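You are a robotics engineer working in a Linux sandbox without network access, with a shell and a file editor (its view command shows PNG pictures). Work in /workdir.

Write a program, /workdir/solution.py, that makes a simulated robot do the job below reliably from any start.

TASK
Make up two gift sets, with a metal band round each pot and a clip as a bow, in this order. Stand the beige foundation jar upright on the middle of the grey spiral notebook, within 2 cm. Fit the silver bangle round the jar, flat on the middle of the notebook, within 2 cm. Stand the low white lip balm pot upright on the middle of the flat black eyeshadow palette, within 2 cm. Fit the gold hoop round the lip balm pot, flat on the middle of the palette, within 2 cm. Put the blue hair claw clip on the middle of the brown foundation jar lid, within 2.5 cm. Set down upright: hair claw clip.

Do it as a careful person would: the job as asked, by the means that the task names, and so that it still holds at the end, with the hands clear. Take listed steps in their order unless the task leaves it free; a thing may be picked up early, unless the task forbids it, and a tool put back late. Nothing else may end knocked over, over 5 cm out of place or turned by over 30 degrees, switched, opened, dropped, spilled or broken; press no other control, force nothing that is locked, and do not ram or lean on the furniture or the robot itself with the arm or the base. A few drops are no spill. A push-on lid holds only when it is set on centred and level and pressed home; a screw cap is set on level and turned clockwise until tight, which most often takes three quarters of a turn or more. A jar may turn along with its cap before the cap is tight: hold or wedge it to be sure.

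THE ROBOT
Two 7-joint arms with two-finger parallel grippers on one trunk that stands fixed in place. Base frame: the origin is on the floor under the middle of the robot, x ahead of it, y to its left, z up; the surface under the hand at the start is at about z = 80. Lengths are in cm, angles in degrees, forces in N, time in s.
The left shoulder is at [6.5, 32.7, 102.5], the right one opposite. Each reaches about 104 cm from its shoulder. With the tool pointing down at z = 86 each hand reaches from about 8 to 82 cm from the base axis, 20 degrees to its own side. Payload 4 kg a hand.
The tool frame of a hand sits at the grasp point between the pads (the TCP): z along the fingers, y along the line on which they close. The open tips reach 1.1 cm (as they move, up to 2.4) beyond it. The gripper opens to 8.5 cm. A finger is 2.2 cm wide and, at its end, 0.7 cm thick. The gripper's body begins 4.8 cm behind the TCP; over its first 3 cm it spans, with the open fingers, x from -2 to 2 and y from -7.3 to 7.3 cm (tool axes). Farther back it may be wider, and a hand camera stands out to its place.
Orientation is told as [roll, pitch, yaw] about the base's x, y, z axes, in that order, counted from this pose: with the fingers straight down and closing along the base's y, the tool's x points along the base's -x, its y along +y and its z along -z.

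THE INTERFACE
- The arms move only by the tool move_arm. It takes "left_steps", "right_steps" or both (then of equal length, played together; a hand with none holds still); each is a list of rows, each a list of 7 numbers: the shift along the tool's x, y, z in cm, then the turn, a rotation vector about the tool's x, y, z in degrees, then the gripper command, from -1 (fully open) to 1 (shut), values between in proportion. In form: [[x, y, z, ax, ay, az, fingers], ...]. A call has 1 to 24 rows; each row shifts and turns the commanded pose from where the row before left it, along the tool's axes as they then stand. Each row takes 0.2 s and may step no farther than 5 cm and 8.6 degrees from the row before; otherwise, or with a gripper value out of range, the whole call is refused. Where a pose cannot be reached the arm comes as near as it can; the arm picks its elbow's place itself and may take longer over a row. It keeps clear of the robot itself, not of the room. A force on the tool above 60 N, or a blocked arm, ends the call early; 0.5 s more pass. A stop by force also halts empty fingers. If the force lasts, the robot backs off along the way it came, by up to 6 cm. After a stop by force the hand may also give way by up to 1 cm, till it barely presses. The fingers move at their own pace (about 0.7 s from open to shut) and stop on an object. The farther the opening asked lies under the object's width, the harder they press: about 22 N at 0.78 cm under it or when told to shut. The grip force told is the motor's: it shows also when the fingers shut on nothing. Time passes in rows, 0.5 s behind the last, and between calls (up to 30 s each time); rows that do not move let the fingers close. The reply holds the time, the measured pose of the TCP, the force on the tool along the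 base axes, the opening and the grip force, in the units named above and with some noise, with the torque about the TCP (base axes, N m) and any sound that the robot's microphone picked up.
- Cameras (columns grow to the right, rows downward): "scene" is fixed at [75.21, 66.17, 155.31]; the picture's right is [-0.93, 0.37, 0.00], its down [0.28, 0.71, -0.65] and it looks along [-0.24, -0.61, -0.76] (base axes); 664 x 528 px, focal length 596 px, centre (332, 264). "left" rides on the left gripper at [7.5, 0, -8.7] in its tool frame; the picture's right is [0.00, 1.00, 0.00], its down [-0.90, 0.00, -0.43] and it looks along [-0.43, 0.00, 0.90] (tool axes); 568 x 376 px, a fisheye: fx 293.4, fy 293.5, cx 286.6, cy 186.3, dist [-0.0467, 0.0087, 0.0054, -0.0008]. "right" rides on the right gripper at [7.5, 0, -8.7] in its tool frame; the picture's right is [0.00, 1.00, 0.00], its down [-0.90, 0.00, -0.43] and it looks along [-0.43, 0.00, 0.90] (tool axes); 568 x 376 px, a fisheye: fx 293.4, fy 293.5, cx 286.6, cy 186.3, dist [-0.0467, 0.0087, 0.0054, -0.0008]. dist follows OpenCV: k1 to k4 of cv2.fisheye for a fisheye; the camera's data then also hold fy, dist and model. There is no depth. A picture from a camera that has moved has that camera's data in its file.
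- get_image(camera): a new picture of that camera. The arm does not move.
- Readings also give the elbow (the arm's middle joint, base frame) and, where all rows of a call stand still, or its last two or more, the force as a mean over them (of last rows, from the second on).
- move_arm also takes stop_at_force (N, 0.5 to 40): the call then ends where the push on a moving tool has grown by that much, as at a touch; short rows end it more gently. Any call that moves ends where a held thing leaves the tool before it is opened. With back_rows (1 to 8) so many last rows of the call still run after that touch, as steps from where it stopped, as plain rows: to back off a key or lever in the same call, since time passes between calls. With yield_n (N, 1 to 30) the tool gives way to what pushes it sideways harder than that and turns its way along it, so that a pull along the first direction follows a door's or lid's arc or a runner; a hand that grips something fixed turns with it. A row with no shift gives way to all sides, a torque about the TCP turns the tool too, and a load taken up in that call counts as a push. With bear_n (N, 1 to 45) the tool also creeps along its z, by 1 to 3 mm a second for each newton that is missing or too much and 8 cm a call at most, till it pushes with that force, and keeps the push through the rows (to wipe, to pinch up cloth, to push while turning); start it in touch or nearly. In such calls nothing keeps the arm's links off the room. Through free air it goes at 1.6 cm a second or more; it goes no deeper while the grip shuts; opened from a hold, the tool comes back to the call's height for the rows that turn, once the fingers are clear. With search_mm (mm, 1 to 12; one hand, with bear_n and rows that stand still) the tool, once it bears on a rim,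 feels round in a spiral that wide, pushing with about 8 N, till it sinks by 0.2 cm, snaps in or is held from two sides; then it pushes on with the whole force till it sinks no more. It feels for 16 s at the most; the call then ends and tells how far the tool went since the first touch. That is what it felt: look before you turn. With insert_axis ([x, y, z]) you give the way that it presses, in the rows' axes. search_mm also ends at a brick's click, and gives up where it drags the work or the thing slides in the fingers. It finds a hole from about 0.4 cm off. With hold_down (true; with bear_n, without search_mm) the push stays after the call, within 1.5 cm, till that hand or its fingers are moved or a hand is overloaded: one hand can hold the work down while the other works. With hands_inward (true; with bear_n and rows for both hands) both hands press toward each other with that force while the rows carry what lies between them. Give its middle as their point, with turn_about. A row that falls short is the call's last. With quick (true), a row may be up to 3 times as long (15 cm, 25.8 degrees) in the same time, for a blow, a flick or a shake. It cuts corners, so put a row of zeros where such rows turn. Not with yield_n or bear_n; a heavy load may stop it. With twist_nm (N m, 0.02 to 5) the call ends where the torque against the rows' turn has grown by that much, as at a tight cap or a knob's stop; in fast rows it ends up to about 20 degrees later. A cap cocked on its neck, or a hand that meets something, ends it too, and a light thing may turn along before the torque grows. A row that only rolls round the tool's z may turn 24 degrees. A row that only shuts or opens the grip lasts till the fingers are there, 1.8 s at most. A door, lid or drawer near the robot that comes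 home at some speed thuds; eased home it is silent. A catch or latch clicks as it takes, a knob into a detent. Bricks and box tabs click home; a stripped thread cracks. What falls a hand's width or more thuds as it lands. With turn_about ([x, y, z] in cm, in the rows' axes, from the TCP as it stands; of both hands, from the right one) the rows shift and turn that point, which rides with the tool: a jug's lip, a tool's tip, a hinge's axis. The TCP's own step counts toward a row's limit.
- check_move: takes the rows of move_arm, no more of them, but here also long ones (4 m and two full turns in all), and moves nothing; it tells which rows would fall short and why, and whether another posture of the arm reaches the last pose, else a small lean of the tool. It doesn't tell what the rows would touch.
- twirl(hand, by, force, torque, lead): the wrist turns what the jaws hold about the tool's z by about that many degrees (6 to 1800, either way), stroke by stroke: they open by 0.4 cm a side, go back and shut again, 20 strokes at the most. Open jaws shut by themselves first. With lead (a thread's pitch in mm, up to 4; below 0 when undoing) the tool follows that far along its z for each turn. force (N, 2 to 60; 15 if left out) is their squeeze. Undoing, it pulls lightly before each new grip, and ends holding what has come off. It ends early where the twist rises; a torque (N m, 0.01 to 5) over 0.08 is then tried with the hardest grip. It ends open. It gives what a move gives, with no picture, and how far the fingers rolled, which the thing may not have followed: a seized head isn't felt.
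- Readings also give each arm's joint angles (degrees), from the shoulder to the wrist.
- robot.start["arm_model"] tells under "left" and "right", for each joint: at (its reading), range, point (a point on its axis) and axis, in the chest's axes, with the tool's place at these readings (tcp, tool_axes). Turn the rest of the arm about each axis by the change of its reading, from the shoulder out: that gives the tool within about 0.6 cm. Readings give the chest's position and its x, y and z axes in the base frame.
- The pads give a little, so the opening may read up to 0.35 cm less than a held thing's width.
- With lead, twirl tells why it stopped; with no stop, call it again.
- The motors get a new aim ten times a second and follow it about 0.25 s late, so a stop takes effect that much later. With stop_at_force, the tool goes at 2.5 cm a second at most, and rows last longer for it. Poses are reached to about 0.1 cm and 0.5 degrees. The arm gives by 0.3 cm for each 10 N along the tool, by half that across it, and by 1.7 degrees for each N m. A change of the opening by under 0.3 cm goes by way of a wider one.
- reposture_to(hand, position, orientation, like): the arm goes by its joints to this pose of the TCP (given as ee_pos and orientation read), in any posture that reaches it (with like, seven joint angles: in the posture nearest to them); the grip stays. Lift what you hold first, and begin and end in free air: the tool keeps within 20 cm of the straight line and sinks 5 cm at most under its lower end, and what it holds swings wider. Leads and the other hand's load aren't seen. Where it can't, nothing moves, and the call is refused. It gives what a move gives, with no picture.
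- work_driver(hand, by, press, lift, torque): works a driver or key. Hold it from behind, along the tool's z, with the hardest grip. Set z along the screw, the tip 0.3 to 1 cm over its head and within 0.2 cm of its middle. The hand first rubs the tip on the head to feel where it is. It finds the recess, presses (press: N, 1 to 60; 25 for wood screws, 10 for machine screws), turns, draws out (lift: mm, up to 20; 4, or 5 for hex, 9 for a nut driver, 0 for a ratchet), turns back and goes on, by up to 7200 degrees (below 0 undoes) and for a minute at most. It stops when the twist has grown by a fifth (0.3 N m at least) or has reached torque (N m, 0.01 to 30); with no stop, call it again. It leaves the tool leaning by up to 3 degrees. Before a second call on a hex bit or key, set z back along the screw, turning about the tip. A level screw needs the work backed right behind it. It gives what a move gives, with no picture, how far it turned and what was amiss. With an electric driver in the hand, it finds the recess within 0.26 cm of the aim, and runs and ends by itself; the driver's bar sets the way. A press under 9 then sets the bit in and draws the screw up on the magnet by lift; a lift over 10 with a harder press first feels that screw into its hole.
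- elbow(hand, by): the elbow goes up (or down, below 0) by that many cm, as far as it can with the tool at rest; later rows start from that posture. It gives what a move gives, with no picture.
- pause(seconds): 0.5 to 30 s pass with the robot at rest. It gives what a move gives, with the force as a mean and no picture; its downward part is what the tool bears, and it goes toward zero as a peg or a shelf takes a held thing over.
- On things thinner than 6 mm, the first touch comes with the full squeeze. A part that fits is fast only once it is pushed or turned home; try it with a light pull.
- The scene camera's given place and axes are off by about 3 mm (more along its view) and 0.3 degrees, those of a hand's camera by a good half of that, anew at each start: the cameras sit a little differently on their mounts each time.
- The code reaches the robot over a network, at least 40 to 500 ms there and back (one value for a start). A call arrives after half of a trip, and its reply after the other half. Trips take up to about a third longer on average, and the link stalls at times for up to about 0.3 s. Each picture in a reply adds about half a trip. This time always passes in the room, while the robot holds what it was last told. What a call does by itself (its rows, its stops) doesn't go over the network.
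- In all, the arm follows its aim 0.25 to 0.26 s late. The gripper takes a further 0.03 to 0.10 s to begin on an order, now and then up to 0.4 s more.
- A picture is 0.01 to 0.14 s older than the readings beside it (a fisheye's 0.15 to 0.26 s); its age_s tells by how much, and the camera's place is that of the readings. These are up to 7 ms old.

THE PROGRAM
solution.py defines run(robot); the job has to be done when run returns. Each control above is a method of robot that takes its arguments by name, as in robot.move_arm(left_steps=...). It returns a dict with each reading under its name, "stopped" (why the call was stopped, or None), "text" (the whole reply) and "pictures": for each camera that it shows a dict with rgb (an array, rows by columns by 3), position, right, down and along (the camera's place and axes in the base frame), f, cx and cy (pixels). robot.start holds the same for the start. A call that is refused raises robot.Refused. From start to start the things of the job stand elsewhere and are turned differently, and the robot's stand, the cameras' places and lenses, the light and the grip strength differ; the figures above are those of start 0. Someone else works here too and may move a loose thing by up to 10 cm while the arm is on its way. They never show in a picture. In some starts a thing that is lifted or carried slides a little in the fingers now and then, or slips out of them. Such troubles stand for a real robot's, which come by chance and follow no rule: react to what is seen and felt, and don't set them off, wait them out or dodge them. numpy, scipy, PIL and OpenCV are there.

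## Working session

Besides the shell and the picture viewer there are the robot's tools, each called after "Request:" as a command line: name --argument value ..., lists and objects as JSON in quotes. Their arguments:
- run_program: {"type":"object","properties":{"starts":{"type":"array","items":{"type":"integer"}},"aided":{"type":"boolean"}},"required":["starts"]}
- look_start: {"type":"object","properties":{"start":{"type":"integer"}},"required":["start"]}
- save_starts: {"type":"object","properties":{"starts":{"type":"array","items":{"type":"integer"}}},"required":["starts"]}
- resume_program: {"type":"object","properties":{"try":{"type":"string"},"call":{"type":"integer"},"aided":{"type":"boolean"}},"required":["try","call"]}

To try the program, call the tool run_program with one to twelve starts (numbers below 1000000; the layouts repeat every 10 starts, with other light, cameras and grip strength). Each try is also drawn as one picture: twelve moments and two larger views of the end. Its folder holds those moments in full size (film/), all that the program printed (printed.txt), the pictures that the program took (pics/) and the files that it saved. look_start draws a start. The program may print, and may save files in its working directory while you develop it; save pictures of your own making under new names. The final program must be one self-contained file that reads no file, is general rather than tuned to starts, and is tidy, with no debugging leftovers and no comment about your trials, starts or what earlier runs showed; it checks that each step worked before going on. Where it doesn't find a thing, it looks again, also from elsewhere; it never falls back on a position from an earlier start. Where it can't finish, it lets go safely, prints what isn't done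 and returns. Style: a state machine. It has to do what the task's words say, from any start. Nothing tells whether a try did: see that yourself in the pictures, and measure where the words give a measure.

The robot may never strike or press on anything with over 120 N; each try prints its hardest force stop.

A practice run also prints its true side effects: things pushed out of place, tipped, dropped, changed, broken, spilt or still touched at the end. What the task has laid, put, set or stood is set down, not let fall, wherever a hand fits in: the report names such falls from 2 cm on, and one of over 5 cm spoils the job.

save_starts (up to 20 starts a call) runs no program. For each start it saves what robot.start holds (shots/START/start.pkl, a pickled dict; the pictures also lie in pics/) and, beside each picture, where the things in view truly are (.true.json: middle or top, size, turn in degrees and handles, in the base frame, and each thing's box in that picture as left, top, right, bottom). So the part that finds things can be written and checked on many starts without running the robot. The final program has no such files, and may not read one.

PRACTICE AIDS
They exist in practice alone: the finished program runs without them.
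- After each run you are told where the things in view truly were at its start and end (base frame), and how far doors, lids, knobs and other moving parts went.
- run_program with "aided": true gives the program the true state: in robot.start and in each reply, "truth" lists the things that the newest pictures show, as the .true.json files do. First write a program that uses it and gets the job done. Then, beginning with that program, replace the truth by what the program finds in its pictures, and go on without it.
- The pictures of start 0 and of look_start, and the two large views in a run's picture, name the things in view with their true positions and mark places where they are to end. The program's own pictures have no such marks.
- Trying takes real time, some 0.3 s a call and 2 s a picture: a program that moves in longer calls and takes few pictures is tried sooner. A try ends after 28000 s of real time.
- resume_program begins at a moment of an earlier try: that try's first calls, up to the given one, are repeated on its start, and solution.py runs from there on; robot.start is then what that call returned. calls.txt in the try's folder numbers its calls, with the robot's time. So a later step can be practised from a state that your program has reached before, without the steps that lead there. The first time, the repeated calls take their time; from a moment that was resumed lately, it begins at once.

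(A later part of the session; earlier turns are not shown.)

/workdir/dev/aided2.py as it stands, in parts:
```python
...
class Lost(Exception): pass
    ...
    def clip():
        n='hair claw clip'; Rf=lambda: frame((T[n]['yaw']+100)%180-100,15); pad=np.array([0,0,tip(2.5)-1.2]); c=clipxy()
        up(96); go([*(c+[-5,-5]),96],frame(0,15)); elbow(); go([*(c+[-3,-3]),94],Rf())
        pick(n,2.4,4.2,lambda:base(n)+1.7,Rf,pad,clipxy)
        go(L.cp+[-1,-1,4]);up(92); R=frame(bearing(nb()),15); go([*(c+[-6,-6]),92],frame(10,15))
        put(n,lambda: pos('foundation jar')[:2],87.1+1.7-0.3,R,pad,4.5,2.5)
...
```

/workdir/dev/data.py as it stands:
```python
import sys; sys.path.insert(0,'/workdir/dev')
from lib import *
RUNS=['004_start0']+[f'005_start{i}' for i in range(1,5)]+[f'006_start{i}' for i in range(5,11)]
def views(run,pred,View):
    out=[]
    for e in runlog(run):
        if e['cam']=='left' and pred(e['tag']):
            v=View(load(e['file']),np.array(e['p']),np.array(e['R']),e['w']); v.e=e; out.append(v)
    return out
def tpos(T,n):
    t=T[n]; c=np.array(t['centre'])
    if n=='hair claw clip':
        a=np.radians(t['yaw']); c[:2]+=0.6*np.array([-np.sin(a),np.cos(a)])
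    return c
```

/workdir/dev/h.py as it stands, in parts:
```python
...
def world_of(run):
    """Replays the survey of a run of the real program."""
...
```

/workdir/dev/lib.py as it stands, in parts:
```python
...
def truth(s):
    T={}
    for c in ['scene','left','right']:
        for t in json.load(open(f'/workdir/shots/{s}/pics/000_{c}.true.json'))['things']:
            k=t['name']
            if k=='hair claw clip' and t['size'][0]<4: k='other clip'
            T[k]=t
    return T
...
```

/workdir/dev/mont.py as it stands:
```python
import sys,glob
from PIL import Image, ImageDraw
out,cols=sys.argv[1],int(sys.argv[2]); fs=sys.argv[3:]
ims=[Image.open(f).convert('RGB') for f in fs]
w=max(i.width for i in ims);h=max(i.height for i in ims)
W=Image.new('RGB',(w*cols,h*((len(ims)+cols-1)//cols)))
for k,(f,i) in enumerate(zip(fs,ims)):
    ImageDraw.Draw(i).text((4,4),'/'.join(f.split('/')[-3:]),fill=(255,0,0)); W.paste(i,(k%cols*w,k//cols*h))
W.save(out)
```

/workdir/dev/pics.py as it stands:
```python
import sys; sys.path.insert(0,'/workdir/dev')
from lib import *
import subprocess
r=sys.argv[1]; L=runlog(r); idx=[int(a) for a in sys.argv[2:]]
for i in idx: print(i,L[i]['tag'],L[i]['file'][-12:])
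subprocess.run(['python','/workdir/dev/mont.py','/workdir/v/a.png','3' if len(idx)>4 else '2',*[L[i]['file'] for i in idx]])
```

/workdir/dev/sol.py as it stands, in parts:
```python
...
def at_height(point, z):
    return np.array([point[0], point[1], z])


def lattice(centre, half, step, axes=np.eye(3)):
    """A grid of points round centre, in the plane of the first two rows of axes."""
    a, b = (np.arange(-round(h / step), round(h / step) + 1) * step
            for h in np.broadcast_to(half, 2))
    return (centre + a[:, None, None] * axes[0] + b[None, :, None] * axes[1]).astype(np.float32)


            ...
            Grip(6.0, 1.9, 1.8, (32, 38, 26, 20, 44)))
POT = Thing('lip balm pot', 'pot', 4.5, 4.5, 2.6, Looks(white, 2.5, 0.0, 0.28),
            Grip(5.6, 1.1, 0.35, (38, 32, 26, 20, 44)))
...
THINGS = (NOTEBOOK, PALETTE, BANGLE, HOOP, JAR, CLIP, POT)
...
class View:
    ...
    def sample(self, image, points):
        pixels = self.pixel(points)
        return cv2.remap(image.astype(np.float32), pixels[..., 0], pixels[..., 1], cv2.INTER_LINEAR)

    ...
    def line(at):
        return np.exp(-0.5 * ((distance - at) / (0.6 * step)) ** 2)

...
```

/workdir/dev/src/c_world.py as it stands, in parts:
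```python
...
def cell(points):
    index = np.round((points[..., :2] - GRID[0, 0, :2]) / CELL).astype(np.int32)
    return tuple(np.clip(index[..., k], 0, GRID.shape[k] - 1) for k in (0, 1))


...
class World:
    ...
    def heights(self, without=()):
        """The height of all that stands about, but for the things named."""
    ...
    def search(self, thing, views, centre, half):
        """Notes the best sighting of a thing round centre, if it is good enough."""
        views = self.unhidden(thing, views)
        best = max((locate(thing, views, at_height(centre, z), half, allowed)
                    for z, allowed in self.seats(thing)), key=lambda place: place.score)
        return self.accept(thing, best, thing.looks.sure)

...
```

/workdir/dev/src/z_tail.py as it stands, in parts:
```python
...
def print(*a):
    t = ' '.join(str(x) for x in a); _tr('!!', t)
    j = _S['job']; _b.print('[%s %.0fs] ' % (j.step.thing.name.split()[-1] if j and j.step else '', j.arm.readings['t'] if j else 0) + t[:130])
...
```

```bash
cd /workdir; cut -c1-200 runs/011_start27/trace.txt | sed -n '/FIND hair/,$p' | grep -v "  pic" | head -120
```

```text
== FIND hair claw clip t 231.7 cpu 51
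  mv 1  t 235.3 [54.15, 18.33, 94.31] h17 t30 err [-0.18, -0.12, 0.09] q [60, 24, 40, 112, 10, 27, -50] F [-0.4, -0.2, 0.8] w 4.23 0.1  
  mv 6  t 237.9 [65.96, 18.46, 92.66] h19 t30 err [0.09, 0.05, -0.06] q [42, 36, 30, 92, 3, 32, -42] F [-0.9, -1.2, 0.5] w 4.23 0.0  
  see hair claw clip OK 0.47 [70.49, 19.9, 80.0] yaw 54 err [-0.1, 0.04] tilt 0 yaw -125.0 z [80.0, 83.2]
== APPROACH hair claw clip t 240.7 cpu 52
  grasp hair claw clip [70.31, 19.65, 82.9] h54 t15 cost 0.29 yaw 54
  mv 7  t 244.3 [70.42, 19.54, 87.2] h54 t15 err [0.11, -0.11, -0.1] q [28, 53, 23, 58, -5, 65, -67] F [0.2, 0.7, -0.1] w 4.23 0.0  
  mv 3 {'stop_at_force': 3} t 245.8 [70.35, 19.51, 85.86] h54 t15 err [0.04, -0.14, -0.04] q [28, 54, 23, 60, -5, 63, -67] F [0.1, 0.8, -0.7] w 4.23 0.1  
  see hair claw clip OK 0.72 [70.55, 19.9, 80.0] yaw 54 err [-0.04, 0.04] tilt 0 yaw -125.0 z [80.0, 83.2]
== GRIP hair claw clip t 247.1 cpu 52
  mv 1  t 249.0 [70.36, 19.54, 85.88] h54 t15 err [-0.01, -0.11, -0.02] q [28, 54, 23, 60, -5, 63, -67] F [-0.3, -0.5, -0.2] w 4.23 0.1  
  mv 6 {'stop_at_force': 3} t 251.0 [70.43, 19.6, 82.85] h54 t15 err [0.06, -0.05, -0.05] q [28, 56, 23, 61, -5, 59, -68] F [0.1, 0.9, -0.6] w 4.23 0.0  
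  mv 1  t 252.4 [70.45, 19.58, 82.97] h54 t15 err [0.08, -0.07, 0.07] q [28, 56, 23, 61, -5, 59, -68] F [-0.8, -0.4, -0.8] w 2.36 24.2  
  mv 2  t 253.7 [70.58, 19.5, 84.42] h54 t15 err [0.13, -0.08, -0.05] q [28, 55, 23, 60, -5, 61, -68] F [0.0, -1.0, 0.0] w 2.36 24.6  
== CARRY hair claw clip t 253.7 cpu 52
  mv 2  t 255.3 [70.62, 19.38, 87.18] h54 t15 err [0.04, -0.12, 0.01] q [28, 54, 23, 58, -5, 65, -67] F [0.1, 0.2, -0.2] w 2.36 24.3  
  mv 14  t 259.1 [50.39, -2.47, 91.27] h56 t15 err [0.03, -0.15, -0.1] q [59, 45, 26, 69, -3, 71, -95] F [0.9, -0.5, -0.3] w 1.68 4.6  
!! Setback in CARRY: the hair claw clip has slipped out
== RECOVER hair claw clip t 259.1 cpu 53
  mv 1  t 261.5 [50.5, -2.48, 91.89] h56 t15 err [0.09, -0.04, -0.11] q [59, 44, 26, 69, -3, 72, -95] F [-0.1, -0.5, 0.3] w 1.68 5.0  
== CHOOSE hair claw clip t 261.5 cpu 53
== FIND hair claw clip t 261.5 cpu 53
  mv 1  t 262.8 [50.5, -2.52, 91.9] h56 t15 err [0.09, -0.08, -0.1] q [59, 44, 26, 68, -3, 72, -95] F [-0.8, -0.3, -0.3] w 4.21 0.0  
  mv 18  t 268.9 [48.72, 2.7, 92.73] h-68 t30 err [0.03, 0.09, 0.01] q [-8, 32, -45, 108, 7, 25, 35] F [0.2, 0.8, -0.1] w 4.21 0.2  
  see hair claw clip no 0.00 [49.39, -3.38, 80.0] yaw -30 err [-5.73, -8.2] tilt 92 yaw 78.0 z [81.0, 85.2]
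  mv 6  t 275.6 [44.57, 12.63, 92.66] h-68 t30 err [-0.06, -0.2, -0.06] q [-20, 22, -38, 120, -24, 26, 74] F [-0.8, 0.3, -0.2] w 4.21 0.0  
  see hair claw clip no 0.00 [49.39, -3.38, 80.0] yaw -30 err [-5.73, -8.2] tilt 92 yaw 78.0 z [81.0, 85.2]
  see hair claw clip OK 0.66 [56.65, 5.08, 81.1] yaw 147 err [1.53, 0.26] tilt 92 yaw 78.0 z [81.0, 85.2]
== APPROACH hair claw clip t 278.4 cpu 56
  grasp hair claw clip [56.51, 5.17, 83.92] h-33 t8 cost 19.12 yaw 147
!! Setback in APPROACH: the hand has no room to grip the hair claw clip
== RECOVER hair claw clip t 278.4 cpu 56
  mv 1  t 282.6 [44.71, 12.4, 92.52] h-68 t30 err [0.04, -0.19, -0.1] q [-10, 20, -26, 120, -34, 29, 83] F [0.7, 0.0, 0.0] w 4.21 0.1  
== CHOOSE hair claw clip t 282.6 cpu 56
== FIND hair claw clip t 282.6 cpu 56
  mv 6  t 285.2 [55.36, 9.84, 93.89] h-74 t30 err [0.15, -0.19, 0.07] q [-3, 31, -20, 97, -24, 41, 77] F [0.8, -0.3, 0.8] w 4.21 0.1  
  see hair claw clip OK 0.48 [56.59, 4.66, 81.1] yaw 105 err [1.47, -0.16] tilt 92 yaw 78.0 z [81.0, 85.2]
== APPROACH hair claw clip t 286.6 cpu 57
  grasp hair claw clip [56.4, 5.37, 83.96] h-75 t38 cost 11.98 yaw 105
  mv 4  t 289.3 [56.44, 5.43, 90.75] h-75 t38 err [0.04, 0.06, 0.03] q [-7, 38, -28, 100, -32, 30, 88] F [0.2, 0.6, 0.2] w 4.21 0.1  
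  mv 2  t 290.6 [56.47, 5.45, 88.43] h-75 t38 err [0.07, 0.08, 0.07] q [-8, 41, -29, 101, -33, 27, 90] F [-0.4, 0.3, -0.2] w 4.21 0.0  
  mv 3 {'stop_at_force': 3} t 294.1 [56.46, 5.42, 86.95] h-75 t38 err [0.06, 0.05, -0.01] q [6, 39, -8, 102, -57, 34, 110] F [0.0, -0.5, 0.3] w 4.21 0.0  
  see hair claw clip OK 0.31 [56.17, 4.36, 81.1] yaw 78 err [1.05, -0.46] tilt 92 yaw 78.0 z [81.0, 85.2]
== GRIP hair claw clip t 295.4 cpu 58
  mv 2  t 297.5 [56.13, 5.1, 86.87] h-88 t38 err [-0.02, 0.0, -0.09] q [6, 42, -6, 93, -48, 47, 113] F [-0.2, 1.4, -0.3] w 4.21 0.1  
  mv 6 {'stop_at_force': 3} t 299.6 [56.23, 5.08, 83.93] h-88 t38 err [0.08, -0.02, -0.03] q [6, 46, -7, 94, -50, 44, 116] F [-0.6, 0.7, 0.0] w 4.21 0.0  
  mv 1  t 301.0 [56.21, 5.07, 83.95] h-88 t38 err [0.06, -0.03, -0.01] q [6, 46, -7, 94, -50, 44, 116] F [0.1, -0.2, 0.8] w 2.34 23.4  
  mv 2  t 302.2 [56.25, 5.03, 85.45] h-88 t38 err [0.04, -0.04, 0.0] q [6, 44, -7, 93, -49, 45, 114] F [0.0, -0.1, 0.3] w 2.34 23.2  
== CARRY hair claw clip t 302.2 cpu 58
  mv 3  t 303.9 [56.35, 4.97, 91.1] h-88 t38 err [0.1, -0.06, -0.05] q [7, 39, -5, 91, -45, 51, 107] F [0.3, -0.3, -1.8] w 2.34 23.3  
  mv 3  t 305.4 [52.91, 6.83, 91.24] h-89 t38 err [-0.0, -0.06, -0.01] q [5, 35, -5, 98, -47, 50, 112] F [-0.2, 0.3, -0.5] w 2.34 23.1  
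  see foundation jar no 0.05 [52.73, 2.08, 81.1] yaw -4 err [5.13, 6.28] tilt 0 yaw -128.0 z [81.1, 86.7]
!! Setback in CARRY: the foundation jar is no longer where it was
== RECOVER hair claw clip t 306.7 cpu 59
== LAY_DOWN hair claw clip t 308.7 cpu 59
  mv 8  t 311.5 [65.63, 12.59, 85.37] h-89 t38 err [0.24, 0.09, 0.02] q [0, 53, -2, 72, -43, 61, 111] F [-1.3, -0.3, -0.1] w 2.34 22.7  
  mv 4 {'stop_at_force': 3} t 313.2 [65.44, 12.61, 83.71] h-89 t38 err [0.05, 0.11, -0.04] q [0, 54, -2, 73, -43, 59, 113] F [0.0, 0.5, 0.4] w 2.34 22.8  
  mv 11 {'stop_at_force': 3} t 315.0 [65.54, 12.57, 82.99] h-89 t38 err [0.0, 0.0, 0.0] q [0, 55, -3, 73, -43, 59, 113] F [0.3, 0.8, 0.5] w 2.34 23.0 stopped in row 5 (left hand): the force on the too
  mv 1  t 316.3 [65.53, 12.57, 82.99] h-89 t38 err [-0.01, 0.0, 0.0] q [0, 55, -3, 73, -43, 59, 113] F [-1.2, 0.4, 0.6] w 4.21 0.1  
  mv 3  t 317.7 [65.47, 12.63, 86.03] h-89 t38 err [-0.06, 0.06, 0.04] q [0, 52, -2, 72, -42, 61, 111] F [0.1, -0.1, -0.2] w 4.21 0.1  
== CHOOSE hair claw clip t 317.7 cpu 59
== FIND foundation jar t 317.7 cpu 59
  mv 1  t 319.0 [65.41, 12.55, 86.02] h-89 t38 err [-0.12, -0.02, 0.03] q [0, 52, -2, 72, -42, 61, 111] F [0.0, -0.4, -0.3] w 6.01 0.0  
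  mv 1  t 320.5 [65.31, 12.61, 86.59] h-89 t38 err [-0.1, 0.06, 0.03] q [0, 52, -2, 72, -42, 62, 110] F [0.4, -0.3, 0.1] w 6.01 0.0  
  mv 8  t 322.9 [53.23, 7.04, 93.74] h-94 t30 err [-0.13, 0.22, -0.08] q [11, 33, -1, 90, -36, 57, 101] F [0.5, 0.7, 0.8] w 6.01 0.2  
  see foundation jar no 0.04 [53.68, 2.88, 81.1] yaw -4 err [6.08, 7.08] tilt 0 yaw -128.0 z [81.1, 86.7]
  mv 6  t 327.6 [53.9, 17.9, 93.79] h-94 t30 err [-0.17, 0.11, -0.03] q [0, 33, 1, 91, -35, 64, 112] F [0.7, 0.1, -0.2] w 6.01 0.0  
  see foundation jar no 0.02 [53.73, 2.88, 81.1] yaw -4 err [6.13, 7.08] tilt 0 yaw -128.0 z [81.1, 86.7]
  see foundation jar OK 0.48 [47.63, -4.22, 81.1] yaw 0 err [0.03, -0.02] tilt 0 yaw -128.0 z [81.1, 86.7]
== APPROACH foundation jar t 328.9 cpu 61
  grasp foundation jar [47.6, -4.09, 85.3] h-75 t32 cost 0.10 yaw 0
  mv 10  t 334.2 [47.32, -3.98, 91.04] h-75 t32 err [-0.28, 0.11, 0.04] q [28, 29, -2, 106, -47, 30, 84] F [0.3, 0.4, 0.2] w 6.01 0.1  
  mv 6 {'stop_at_force': 3} t 336.2 [47.45, -4.03, 88.23] h-75 t32 err [-0.15, 0.06, -0.07] q [25, 32, -6, 107, -50, 26, 89] F [0.2, -0.8, -0.4] w 6.01 0.2  
  see foundation jar OK 0.83 [47.58, -4.07, 81.1] yaw 0 err [-0.02, 0.13] tilt 0 yaw -128.0 z [81.1, 86.7]
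== GRIP foundation jar t 337.6 cpu 63
  mv 1  t 339.3 [47.45, -3.9, 88.28] h-75 t32 err [-0.1, 0.04, -0.02] q [25, 32, -6, 107, -50, 26, 89] F [-0.4, 1.1, 0.6] w 6.01 0.2  
  mv 6 {'stop_at_force': 3} t 341.4 [47.42, -3.86, 85.32] h-75 t32 err [-0.13, 0.08, 0.02] q [22, 36, -10, 109, -54, 21, 94] F [1.0, -0.5, 0.3] w 6.01 0.0  
  mv 1  t 343.0 [47.44, -3.85, 85.37] h-75 t32 err [-0.11, 0.09, 0.07] q [22, 36, -10, 109, -54, 21, 94] F [0.5, -0.5, 0.3] w 4.7 22.8  
  mv 2  t 344.2 [47.37, -3.8, 86.91] h-75 t32 err [-0.07, 0.05, 0.04] q [23, 34, -8, 108, -52, 23, 91] F [-0.3, 0.4, -1.5] w 4.7 23.0  
== CARRY foundation jar t 344.2 cpu 63
  mv 4  t 346.2 [52.79, 1.87, 86.77] h-74 t32 err [-0.09, -0.03, 0.1] q [17, 36, -4, 104, -50, 30, 96] F [-0.1, -0.8, -1.0] w 4.7 22.1  
  see spiral notebook OK 0.65 [52.79, 1.7, 80.0] yaw 136 err [0.09, -0.0] tilt None yaw None z None
== PUT foundation jar t 347.6 cpu 65
  mv 1  t 351.6 [52.61, 1.87, 86.82] h-74 t32 err [-0.12, -0.03, 0.15] q [17, 35, -4, 104, -50, 30, 96] F [-0.2, 0.2, -0.8] w 4.7 22.9  
  mv 1 {'stop_at_force': 3} t 352.7 [52.5, 1.94, 86.37] h-74 t32 err [-0.23, 0.04, 0.1] q [16, 36, -5, 104, -51, 30, 96] F [0.7, 0.1, -0.7] w 4.7 23.2  
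  mv 11 {'stop_at_force': 3} t 354.8 [52.65, 1.81, 85.4] h-74 t32 err [0.0, 0.0, 0.0] q [16, 37, -6, 105, -52, 28, 98] F [-1.0, -0.6, -0.2] w 4.7 22.8 stopped in row 7 (left hand): the force on the to
  mv 1  t 356.0 [52.7, 1.9, 85.4] h-74 t32 err [0.05, 0.09, 0.0] q [16, 37, -6, 104, -51, 28, 98] F [0.4, 0.4, 0.8] w 6.03 0.2  
  mv 3  t 357.5 [52.67, 2.03, 88.44] h-74 t32 err [-0.03, 0.13, 0.04] q [17, 34, -4, 103, -48, 32, 93] F [0.1, 0.1, -0.2] w 6.03 0.0  
== CHECK foundation jar t 357.5 cpu 65
  mv 2  t 359.2 [52.69, 2.01, 90.38] h-74 t32 err [0.02, -0.02, -0.09] q [18, 32, -2, 102, -46, 35, 90] F [0.2, 0.1, 0.4] w 6.03 0.0  
  mv 4  t 360.8 [51.63, 6.79, 93.83] h-79 t30 err [-0.1, 0.14, 0.01] q [14, 27, 0, 101, -39, 45, 91] F [-0.5, -0.2, 0.2] w 6.03 0.0  
  see foundation jar OK 0.96 [52.81, 1.5, 81.1] yaw 1 err [0.11, -0.0] tilt 0 yaw -126.0 z [81.1, 86.7]
  see spiral notebook OK 0.65 [52.94, 1.7, 80.0] yaw 135 err [0.24, -0.0] tilt None yaw None z None
== CHOOSE foundation jar t 362.1 cpu 69
== FIND hair claw clip t 362.1 cpu 69
  mv 1  t 366.5 [51.63, 6.79, 93.85] h-79 t30 err [-0.1, 0.14, 0.03] q [14, 27, 0, 101, -39, 45, 91] F [-0.3, 1.1, -0.8] w 4.21 0.1  
  mv 7  t 369.4 [65.03, 15.03, 92.42] h-80 t40 err [0.06, 0.06, -0.09] q [-4, 44, -3, 79, -45, 59, 106] F [0.0, -0.3, 0.0] w 4.21 0.0  
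  see hair claw clip OK 0.33 [65.67, 12.17, 80.0] yaw 92 err [1.37, -0.22] tilt 92 yaw 91.0 z [80.0, 84.1]
== APPROACH hair claw clip t 370.7 cpu 70
  grasp hair claw clip [65.66, 12.48, 82.9] h-88 t15 cost 0.21 yaw 92
  mv 6  t 374.2 [65.64, 12.5, 87.22] h-88 t15 err [-0.02, 0.02, -0.08] q [16, 50, 10, 65, -25, 65, 88] F [-0.1, 0.5, 0.2] w 4.21 0.1  
  mv 3 {'stop_at_force': 3} t 375.6 [65.6, 12.48, 85.72] h-88 t15 err [-0.06, 0.0, -0.18] q [16, 50, 10, 66, -25, 64, 89] F [0.1, -0.4, 0.8] w 4.21 0.1  
  see hair claw clip OK 0.54 [65.55, 13.07, 80.0] yaw 92 err [1.25, 0.68] tilt 92 yaw 91.0 z [80.0, 84.1]
!! Setback in APPROACH: the hair claw clip has moved
== RECOVER hair claw clip t 376.9 cpu 71
  mv 6  t 381.3 [65.55, 12.41, 91.87] h-88 t15 err [-0.06, -0.05, -0.13] q [16, 47, 10, 61, -24, 71, 86] F [-0.3, 0.0, 0.0] w 4.21 0.1  
== CHOOSE hair claw clip t 381.3 cpu 71
== FIND hair claw clip t 381.3 cpu 71
  mv 4  t 383.3 [65.74, 18.24, 92.68] h-94 t30 err [-0.11, 0.03, -0.04] q [0, 48, 3, 63, -34, 75, 106] F [-0.1, -0.4, 0.4] w 4.21 0.1  
  see hair claw clip OK 0.38 [65.67, 12.53, 80.0] yaw 98 err [1.37, 0.14] tilt 92 yaw 91.0 z [80.0, 84.1]
== APPROACH hair claw clip t 384.6 cpu 72
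  grasp hair claw clip [65.63, 12.84, 82.9] h-82 t15 cost 0.19 yaw 98
  mv 7  t 388.1 [65.57, 12.84, 87.19] h-82 t15 err [-0.06, 0.0, -0.11] q [18, 48, 13, 68, -28, 62, 85] F [0.8, 0.1, 0.2] w 4.21 0.0  
  mv 3 {'stop_at_force': 3} t 389.5 [65.59, 12.93, 85.78] h-82 t15 err [-0.04, 0.09, -0.12] q [18, 49, 13, 68, -28, 61, 86] F [0.0, 0.3, -1.0] w 4.21 0.1  
  see hair claw clip OK 0.53 [65.49, 13.07, 80.0] yaw 92 err [1.19, 0.68] tilt 92 yaw 91.0 z [80.0, 84.1]
== GRIP hair claw clip t 390.8 cpu 72
  mv 1  t 392.9 [65.41, 13.4, 85.76] h-85 t15 err [-0.05, 0.02, -0.14] q [17, 49, 12, 68, -27, 62, 88] F [0.5, 0.2, 0.2] w 4.21 0.0  
  mv 6 {'stop_at_force': 3} t 395.0 [65.38, 13.4, 82.75] h-85 t15 err [-0.08, 0.02, -0.15] q [17, 52, 11, 70, -28, 58, 89] F [0.5, 0.6, -0.6] w 4.21 0.0  
  mv 1  t 396.4 [65.47, 13.33, 82.78] h-85 t15 err [0.01, -0.05, -0.12] q [17, 52, 11, 69, -27, 59, 90] F [0.0, 0.3, 0.3] w 2.4 25.1  
  mv 2  t 397.7 [65.47, 13.3, 84.2] h-85 t15 err [0.0, -0.03, -0.08] q [17, 51, 11, 69, -27, 60, 89] F [-1.4, 0.0, 0.0] w 2.4 24.7  
```

```bash
cd /workdir; ls runs/011_start27/film; cut -c1-260 runs/011_start25/trace.txt | sed -n '/APPROACH hoop/,$p' | grep -v "  pic" | head -30;  cut -c1-260 runs/011_start28/trace.txt | sed -n '/APPROACH bangle/,$p' | grep -v "  pic" | head -14; python dev/pics.py 011_start27 25 26 27 28 29 30
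```

```text
00_0s.png
01_26s.png
02_48s.png
03_83s.png
04_102s.png
05_134s.png
06_158s.png
07_198s.png
08_235s.png
09_293s.png
10_346s.png
11_422s.png
== APPROACH hoop t 293.4 cpu 68
  grasp hoop [74.33, -4.64, 81.9] h-31 t30 cost 0.65 yaw 194
  mv 8  t 297.1 [74.32, -4.51, 84.88] h-31 t30 err [-0.01, 0.13, -0.02] q [36, 56, 17, 63, -26, 34, 19] F [-1.2, 0.1, -0.3] w 7.2 0.0  
  see hoop OK 0.47 [74.49, -4.66, 80.0] yaw 194 err [-0.11, 0.24] tilt 0 yaw -166.0 z [80.0, 80.3]
== GRIP hoop t 298.3 cpu 69
  mv 2  t 300.7 [74.25, -4.56, 83.38] h-31 t30 err [-0.03, -0.02, -0.02] q [36, 57, 16, 64, -26, 32, 20] F [0.5, 0.2, 0.7] w 7.2 0.0  
  mv 4 {'stop_at_force': 3} t 302.4 [74.19, -4.48, 81.89] h-31 t30 err [0.0, 0.0, 0.0] q [35, 58, 15, 64, -26, 30, 20] F [-0.1, 0.6, 0.8] w 7.2 1.0 stopped in row 4 (left hand): the force on the tool changed by as much as was asked; the commanded p 
  mv 1  t 303.6 [74.16, -4.59, 82.22] h-31 t30 err [-0.03, -0.11, 0.33] q [35, 58, 15, 64, -26, 31, 20] F [-1.8, -1.0, 3.5] w 5.8 41.9  
  mv 2  t 304.7 [74.2, -4.57, 83.78] h-31 t30 err [0.04, 0.02, 0.06] q [35, 56, 16, 64, -26, 33, 19] F [-1.1, 0.2, -0.8] w 5.8 41.9  
== CARRY hoop t 304.7 cpu 69
  mv 14  t 308.9 [63.48, 11.34, 89.55] h-56 t30 err [0.0, 0.0, 0.0] q [3, 38, -12, 92, -26, 32, 65] F [0.9, 2.5, 0.1] w 4.51 0.1 stopped in row 12 (left hand): the held thing left the tool; the commanded pose is now the measured  
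!! Setback in CARRY: stopped in row 12 (left hand): the held thing left the tool; the commanded pose is now the measured one
== RECOVER hoop t 308.9 cpu 70
  mv 3  t 311.4 [63.42, 10.6, 92.04] h-56 t30 err [-0.02, -0.4, 0.04] q [4, 36, -11, 90, -25, 36, 62] F [-0.5, -0.7, -1.0] w 4.51 0.0  
== CHOOSE hoop t 311.4 cpu 70
== FIND hoop t 311.4 cpu 70
  mv 1  t 312.6 [63.42, 10.58, 92.03] h-56 t30 err [-0.02, -0.42, 0.03] q [4, 36, -11, 90, -25, 36, 62] F [-0.5, -0.2, 0.0] w 7.19 0.2  
  mv 3  t 314.4 [61.57, 12.78, 92.5] h-51 t40 err [-0.06, -0.42, -0.01] q [-13, 34, -28, 104, -39, 19, 78] F [-0.6, 0.4, 0.0] w 7.19 0.0  
  see hoop no 0.03 [62.46, 11.74, 80.0] yaw 0 err [-5.64, 0.44] tilt 0 yaw 155.0 z [80.0, 80.3]
  mv 6  t 320.4 [53.4, 22.94, 92.77] h-51 t30 err [-0.06, -0.36, 0.05] q [-14, 22, -14, 113, -36, 32, 82] F [0.1, 0.0, -0.8] w 7.19 0.0  
  see hoop no 0.03 [62.46, 12.24, 80.0] yaw 0 err [-5.64, 0.94] tilt 0 yaw 155.0 z [80.0, 80.3]
  see hoop OK 0.47 [68.01, 11.49, 80.0] yaw 0 err [-0.09, 0.19] tilt 0 yaw 155.0 z [80.0, 80.3]
== APPROACH hoop t 321.6 cpu 72
  grasp hoop [68.01, 11.49, 81.55] h-19 t0 cost 2.06 yaw 116
  mv 13  t 327.4 [68.03, 10.95, 88.61] h-19 t-0 err [0.02, -0.54, -0.15] q [28, 58, 26, 45, -22, 81, 9] F [0.3, 0.5, -0.4] w 7.19 0.1  
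  mv 3  t 328.6 [67.95, 11.11, 84.44] h-19 t-0 err [-0.06, -0.38, -0.11] q [28, 59, 26, 50, -22, 75, 10] F [-0.7, 0.6, 0.4] w 7.19 0.1  
  see hoop OK 0.49 [67.96, 11.44, 80.0] yaw 116 err [-0.14, 0.14] tilt 0 yaw 155.0 z [80.0, 80.3]
== GRIP hoop t 331.2 cpu 74
  mv 2  t 333.0 [67.86, 11.08, 83.01] h-19 t0 err [-0.1, -0.36, -0.04] q [26, 59, 17, 51, -15, 72, 7] F [0.5, 0.5, -0.2] w 7.19 0.1  
  mv 4 {'stop_at_force': 3} t 334.6 [67.86, 11.11, 81.54] h-19 t0 err [0.0, 0.0, 0.0] q [26, 60, 16, 52, -15, 70, 7] F [0.0, -0.1, 1.4] w 7.19 0.2 stopped in row 4 (left hand): the force on the tool changed by as much as was asked; the commanded p 
== APPROACH bangle t 100.8 cpu 34
  grasp bangle [69.96, -6.83, 81.39] h-1 t20 cost 0.55 yaw 74
  mv 12  t 105.4 [69.89, -6.73, 84.41] h-1 t20 err [-0.07, 0.1, 0.02] q [49, 63, 37, 49, -25, 58, -24] F [0.2, 0.5, 0.0] w 8.48 0.0  
  see bangle OK 0.20 [69.42, -6.97, 80.0] yaw 74 err [-0.28, 0.13] tilt 0 yaw -26.0 z [80.0, 80.5]
== GRIP bangle t 108.1 cpu 35
  mv 2  t 109.5 [69.58, -6.92, 82.91] h-1 t20 err [-0.08, 0.06, 0.02] q [43, 61, 18, 50, -5, 53, -33] F [0.3, -0.3, 0.6] w 8.48 0.2  
  mv 4 {'stop_at_force': 3} t 111.1 [69.6, -6.97, 81.41] h-1 t20 err [0.0, 0.0, 0.0] q [43, 62, 17, 50, -5, 52, -34] F [-1.5, 0.7, 1.0] w 8.52 0.2 stopped in row 4 (left hand): the force on the tool changed by as much as was asked; the commanded p 
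  mv 1  t 112.2 [69.74, -6.98, 81.97] h-1 t20 err [0.14, -0.01, 0.56] q [43, 62, 17, 51, -5, 52, -33] F [-0.2, 1.7, 5.2] w 7.27 26.2  
  mv 2  t 113.4 [69.55, -6.87, 82.83] h-1 t20 err [0.0, 0.0, 0.0] q [43, 61, 17, 50, -5, 53, -34] F [0.5, -0.4, 0.0] w 5.85 0.1 stopped in row 2 (left hand): the held thing left the tool; the commanded pose is now the measured o 
!! Setback in GRIP: stopped in row 2 (left hand): the held thing left the tool; the commanded pose is now the measured one
== RECOVER bangle t 113.4 cpu 35
  mv 7  t 116.4 [69.62, -6.84, 90.81] h-1 t20 err [0.08, 0.03, -0.01] q [42, 57, 17, 44, -4, 64, -33] F [-0.1, 0.4, 0.4] w 5.85 0.0  
== CHOOSE bangle t 116.4 cpu 35
== FIND bangle t 116.4 cpu 35
25 approach hair claw clip 161_left.png
26 find hair claw clip 176_left.png
27 find hair claw clip 181_left.png
28 find hair claw clip 186_left.png
29 approach hair claw clip 193_left.png
30 carry hair claw clip 201_left.png
```

View /workdir/v/a.png

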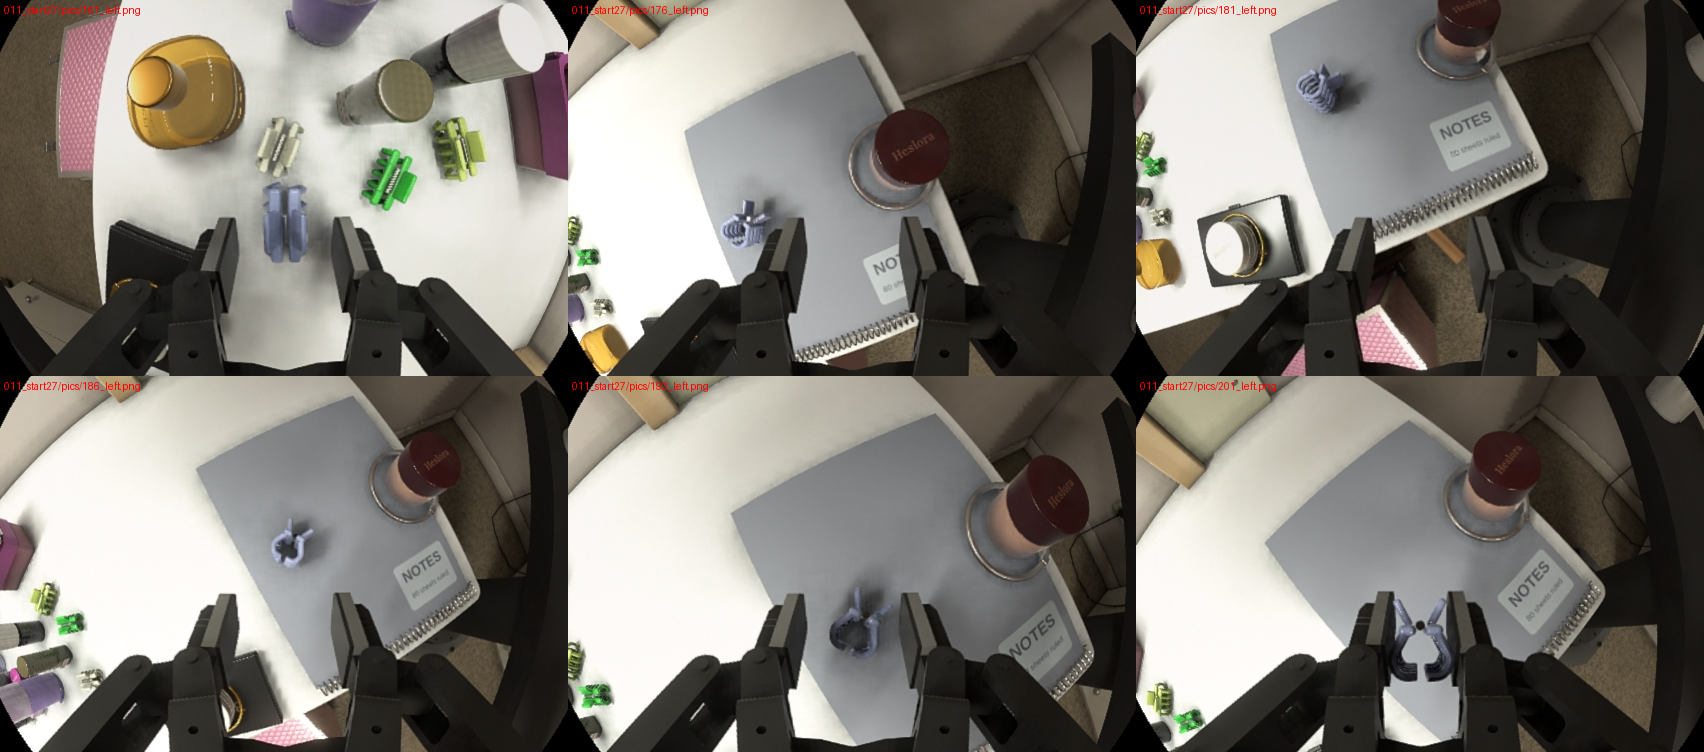

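```bash
cd /workdir/dev; python - <<'E'
from h import *
from lib import truth
T=truth(0)
for k in ('perfume bottle','perfume bottle cap','foundation jar','foundation jar lid','lip balm pot','lip balm pot lid','hair claw clip','hair cream tube'):
    if k in T: t=T[k]; c=np.array(t['centre']); print(k,'u %.1f v %.1f'%((c[0]+c[1])/2**.5,(c[0]-c[1])/2**.5),{a:t[a] for a in t if a not in('name','box')})
L,V,W,mk=world_of('011_start28')
ax=np.array([[-1,1,0],[-1,-1,0],[0,0,2**.5]])/2**.5
c=np.array([(66+32)/2**.5,(66-32)/2**.5,80])
ims=[]
for v,z in ((V[2],80),(V[3],80),(V[3],83.5)):
    P=lattice(at_height(c,z),(12,17),0.04,ax); im=(v.sample(v.rgb,P)*255).astype(np.uint8).copy()
    for vv in range(22,44,2): 
        y=int((44-vv)/0.04); cv2.line(im,(0,y),(15,y),(255,0,0)); cv2.putText(im,str(vv),(17,y+4),0,0.4,(255,0,0))
    ims.append(im)
for th in THINGS: W.search(th,V,np.array([65,10,80.]),42)
H=W.heights(); P=lattice(c,(12,17),0.04,ax); hh=H[cell(P)]
ims.append(cv2.applyColorMap(np.clip((hh-80)/12*255,0,255).astype(np.uint8),cv2.COLORMAP_TURBO)[...,::-1])
Image.fromarray(np.vstack([np.hstack(ims[:2]),np.hstack(ims[2:])])).save('/workdir/v/a.png')
E
```

```text
perfume bottle u 64.8 v 30.3 {'centre': [67.2, 24.4, 83.1], 'size': [5.1, 5.1, 6.3], 'yaw': -120.0, 'tilt': 0, 'foot_top_z': [80.0, 86.3]}
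perfume bottle cap u 64.8 v 30.3 {'centre': [67.2, 24.4, 85.9], 'size': [1.9, 1.9, 1.7], 'yaw': -120.0, 'tilt': 0, 'foot_top_z': [85.1, 86.8]}
foundation jar u 75.9 v 28.0 {'centre': [73.5, 33.9, 82.8], 'size': [4.7, 4.7, 5.6], 'yaw': -120.0, 'tilt': 0, 'foot_top_z': [80.0, 85.6]}
foundation jar lid u 75.9 v 28.0 {'centre': [73.5, 33.9, 84.7], 'size': [4.7, 4.7, 2.6], 'yaw': -120.0, 'tilt': 0, 'foot_top_z': [83.4, 86.0]}
lip balm pot u 71.3 v 29.9 {'centre': [71.6, 29.3, 81.1], 'size': [4.5, 4.5, 2.2], 'yaw': -125.0, 'tilt': 0, 'foot_top_z': [80.0, 82.2]}
lip balm pot lid u 71.3 v 29.9 {'centre': [71.6, 29.3, 82.1], 'size': [4.5, 4.5, 1.0], 'yaw': -125.0, 'tilt': 0, 'foot_top_z': [81.6, 82.6]}
hair claw clip u 58.8 v 35.3 {'centre': [66.5, 16.6, 81.6], 'size': [4.1, 1.2, 3.2], 'yaw': -125.0, 'tilt': 0, 'foot_top_z': [80.0, 83.2]}
hair cream tube u 70.8 v 36.3 {'centre': [75.7, 24.4, 96.7], 'size': [5.3, 3.9, 32.5], 'yaw': -117.0, 'tilt': 0, 'foot_top_z': [80.4, 112.9]}
```

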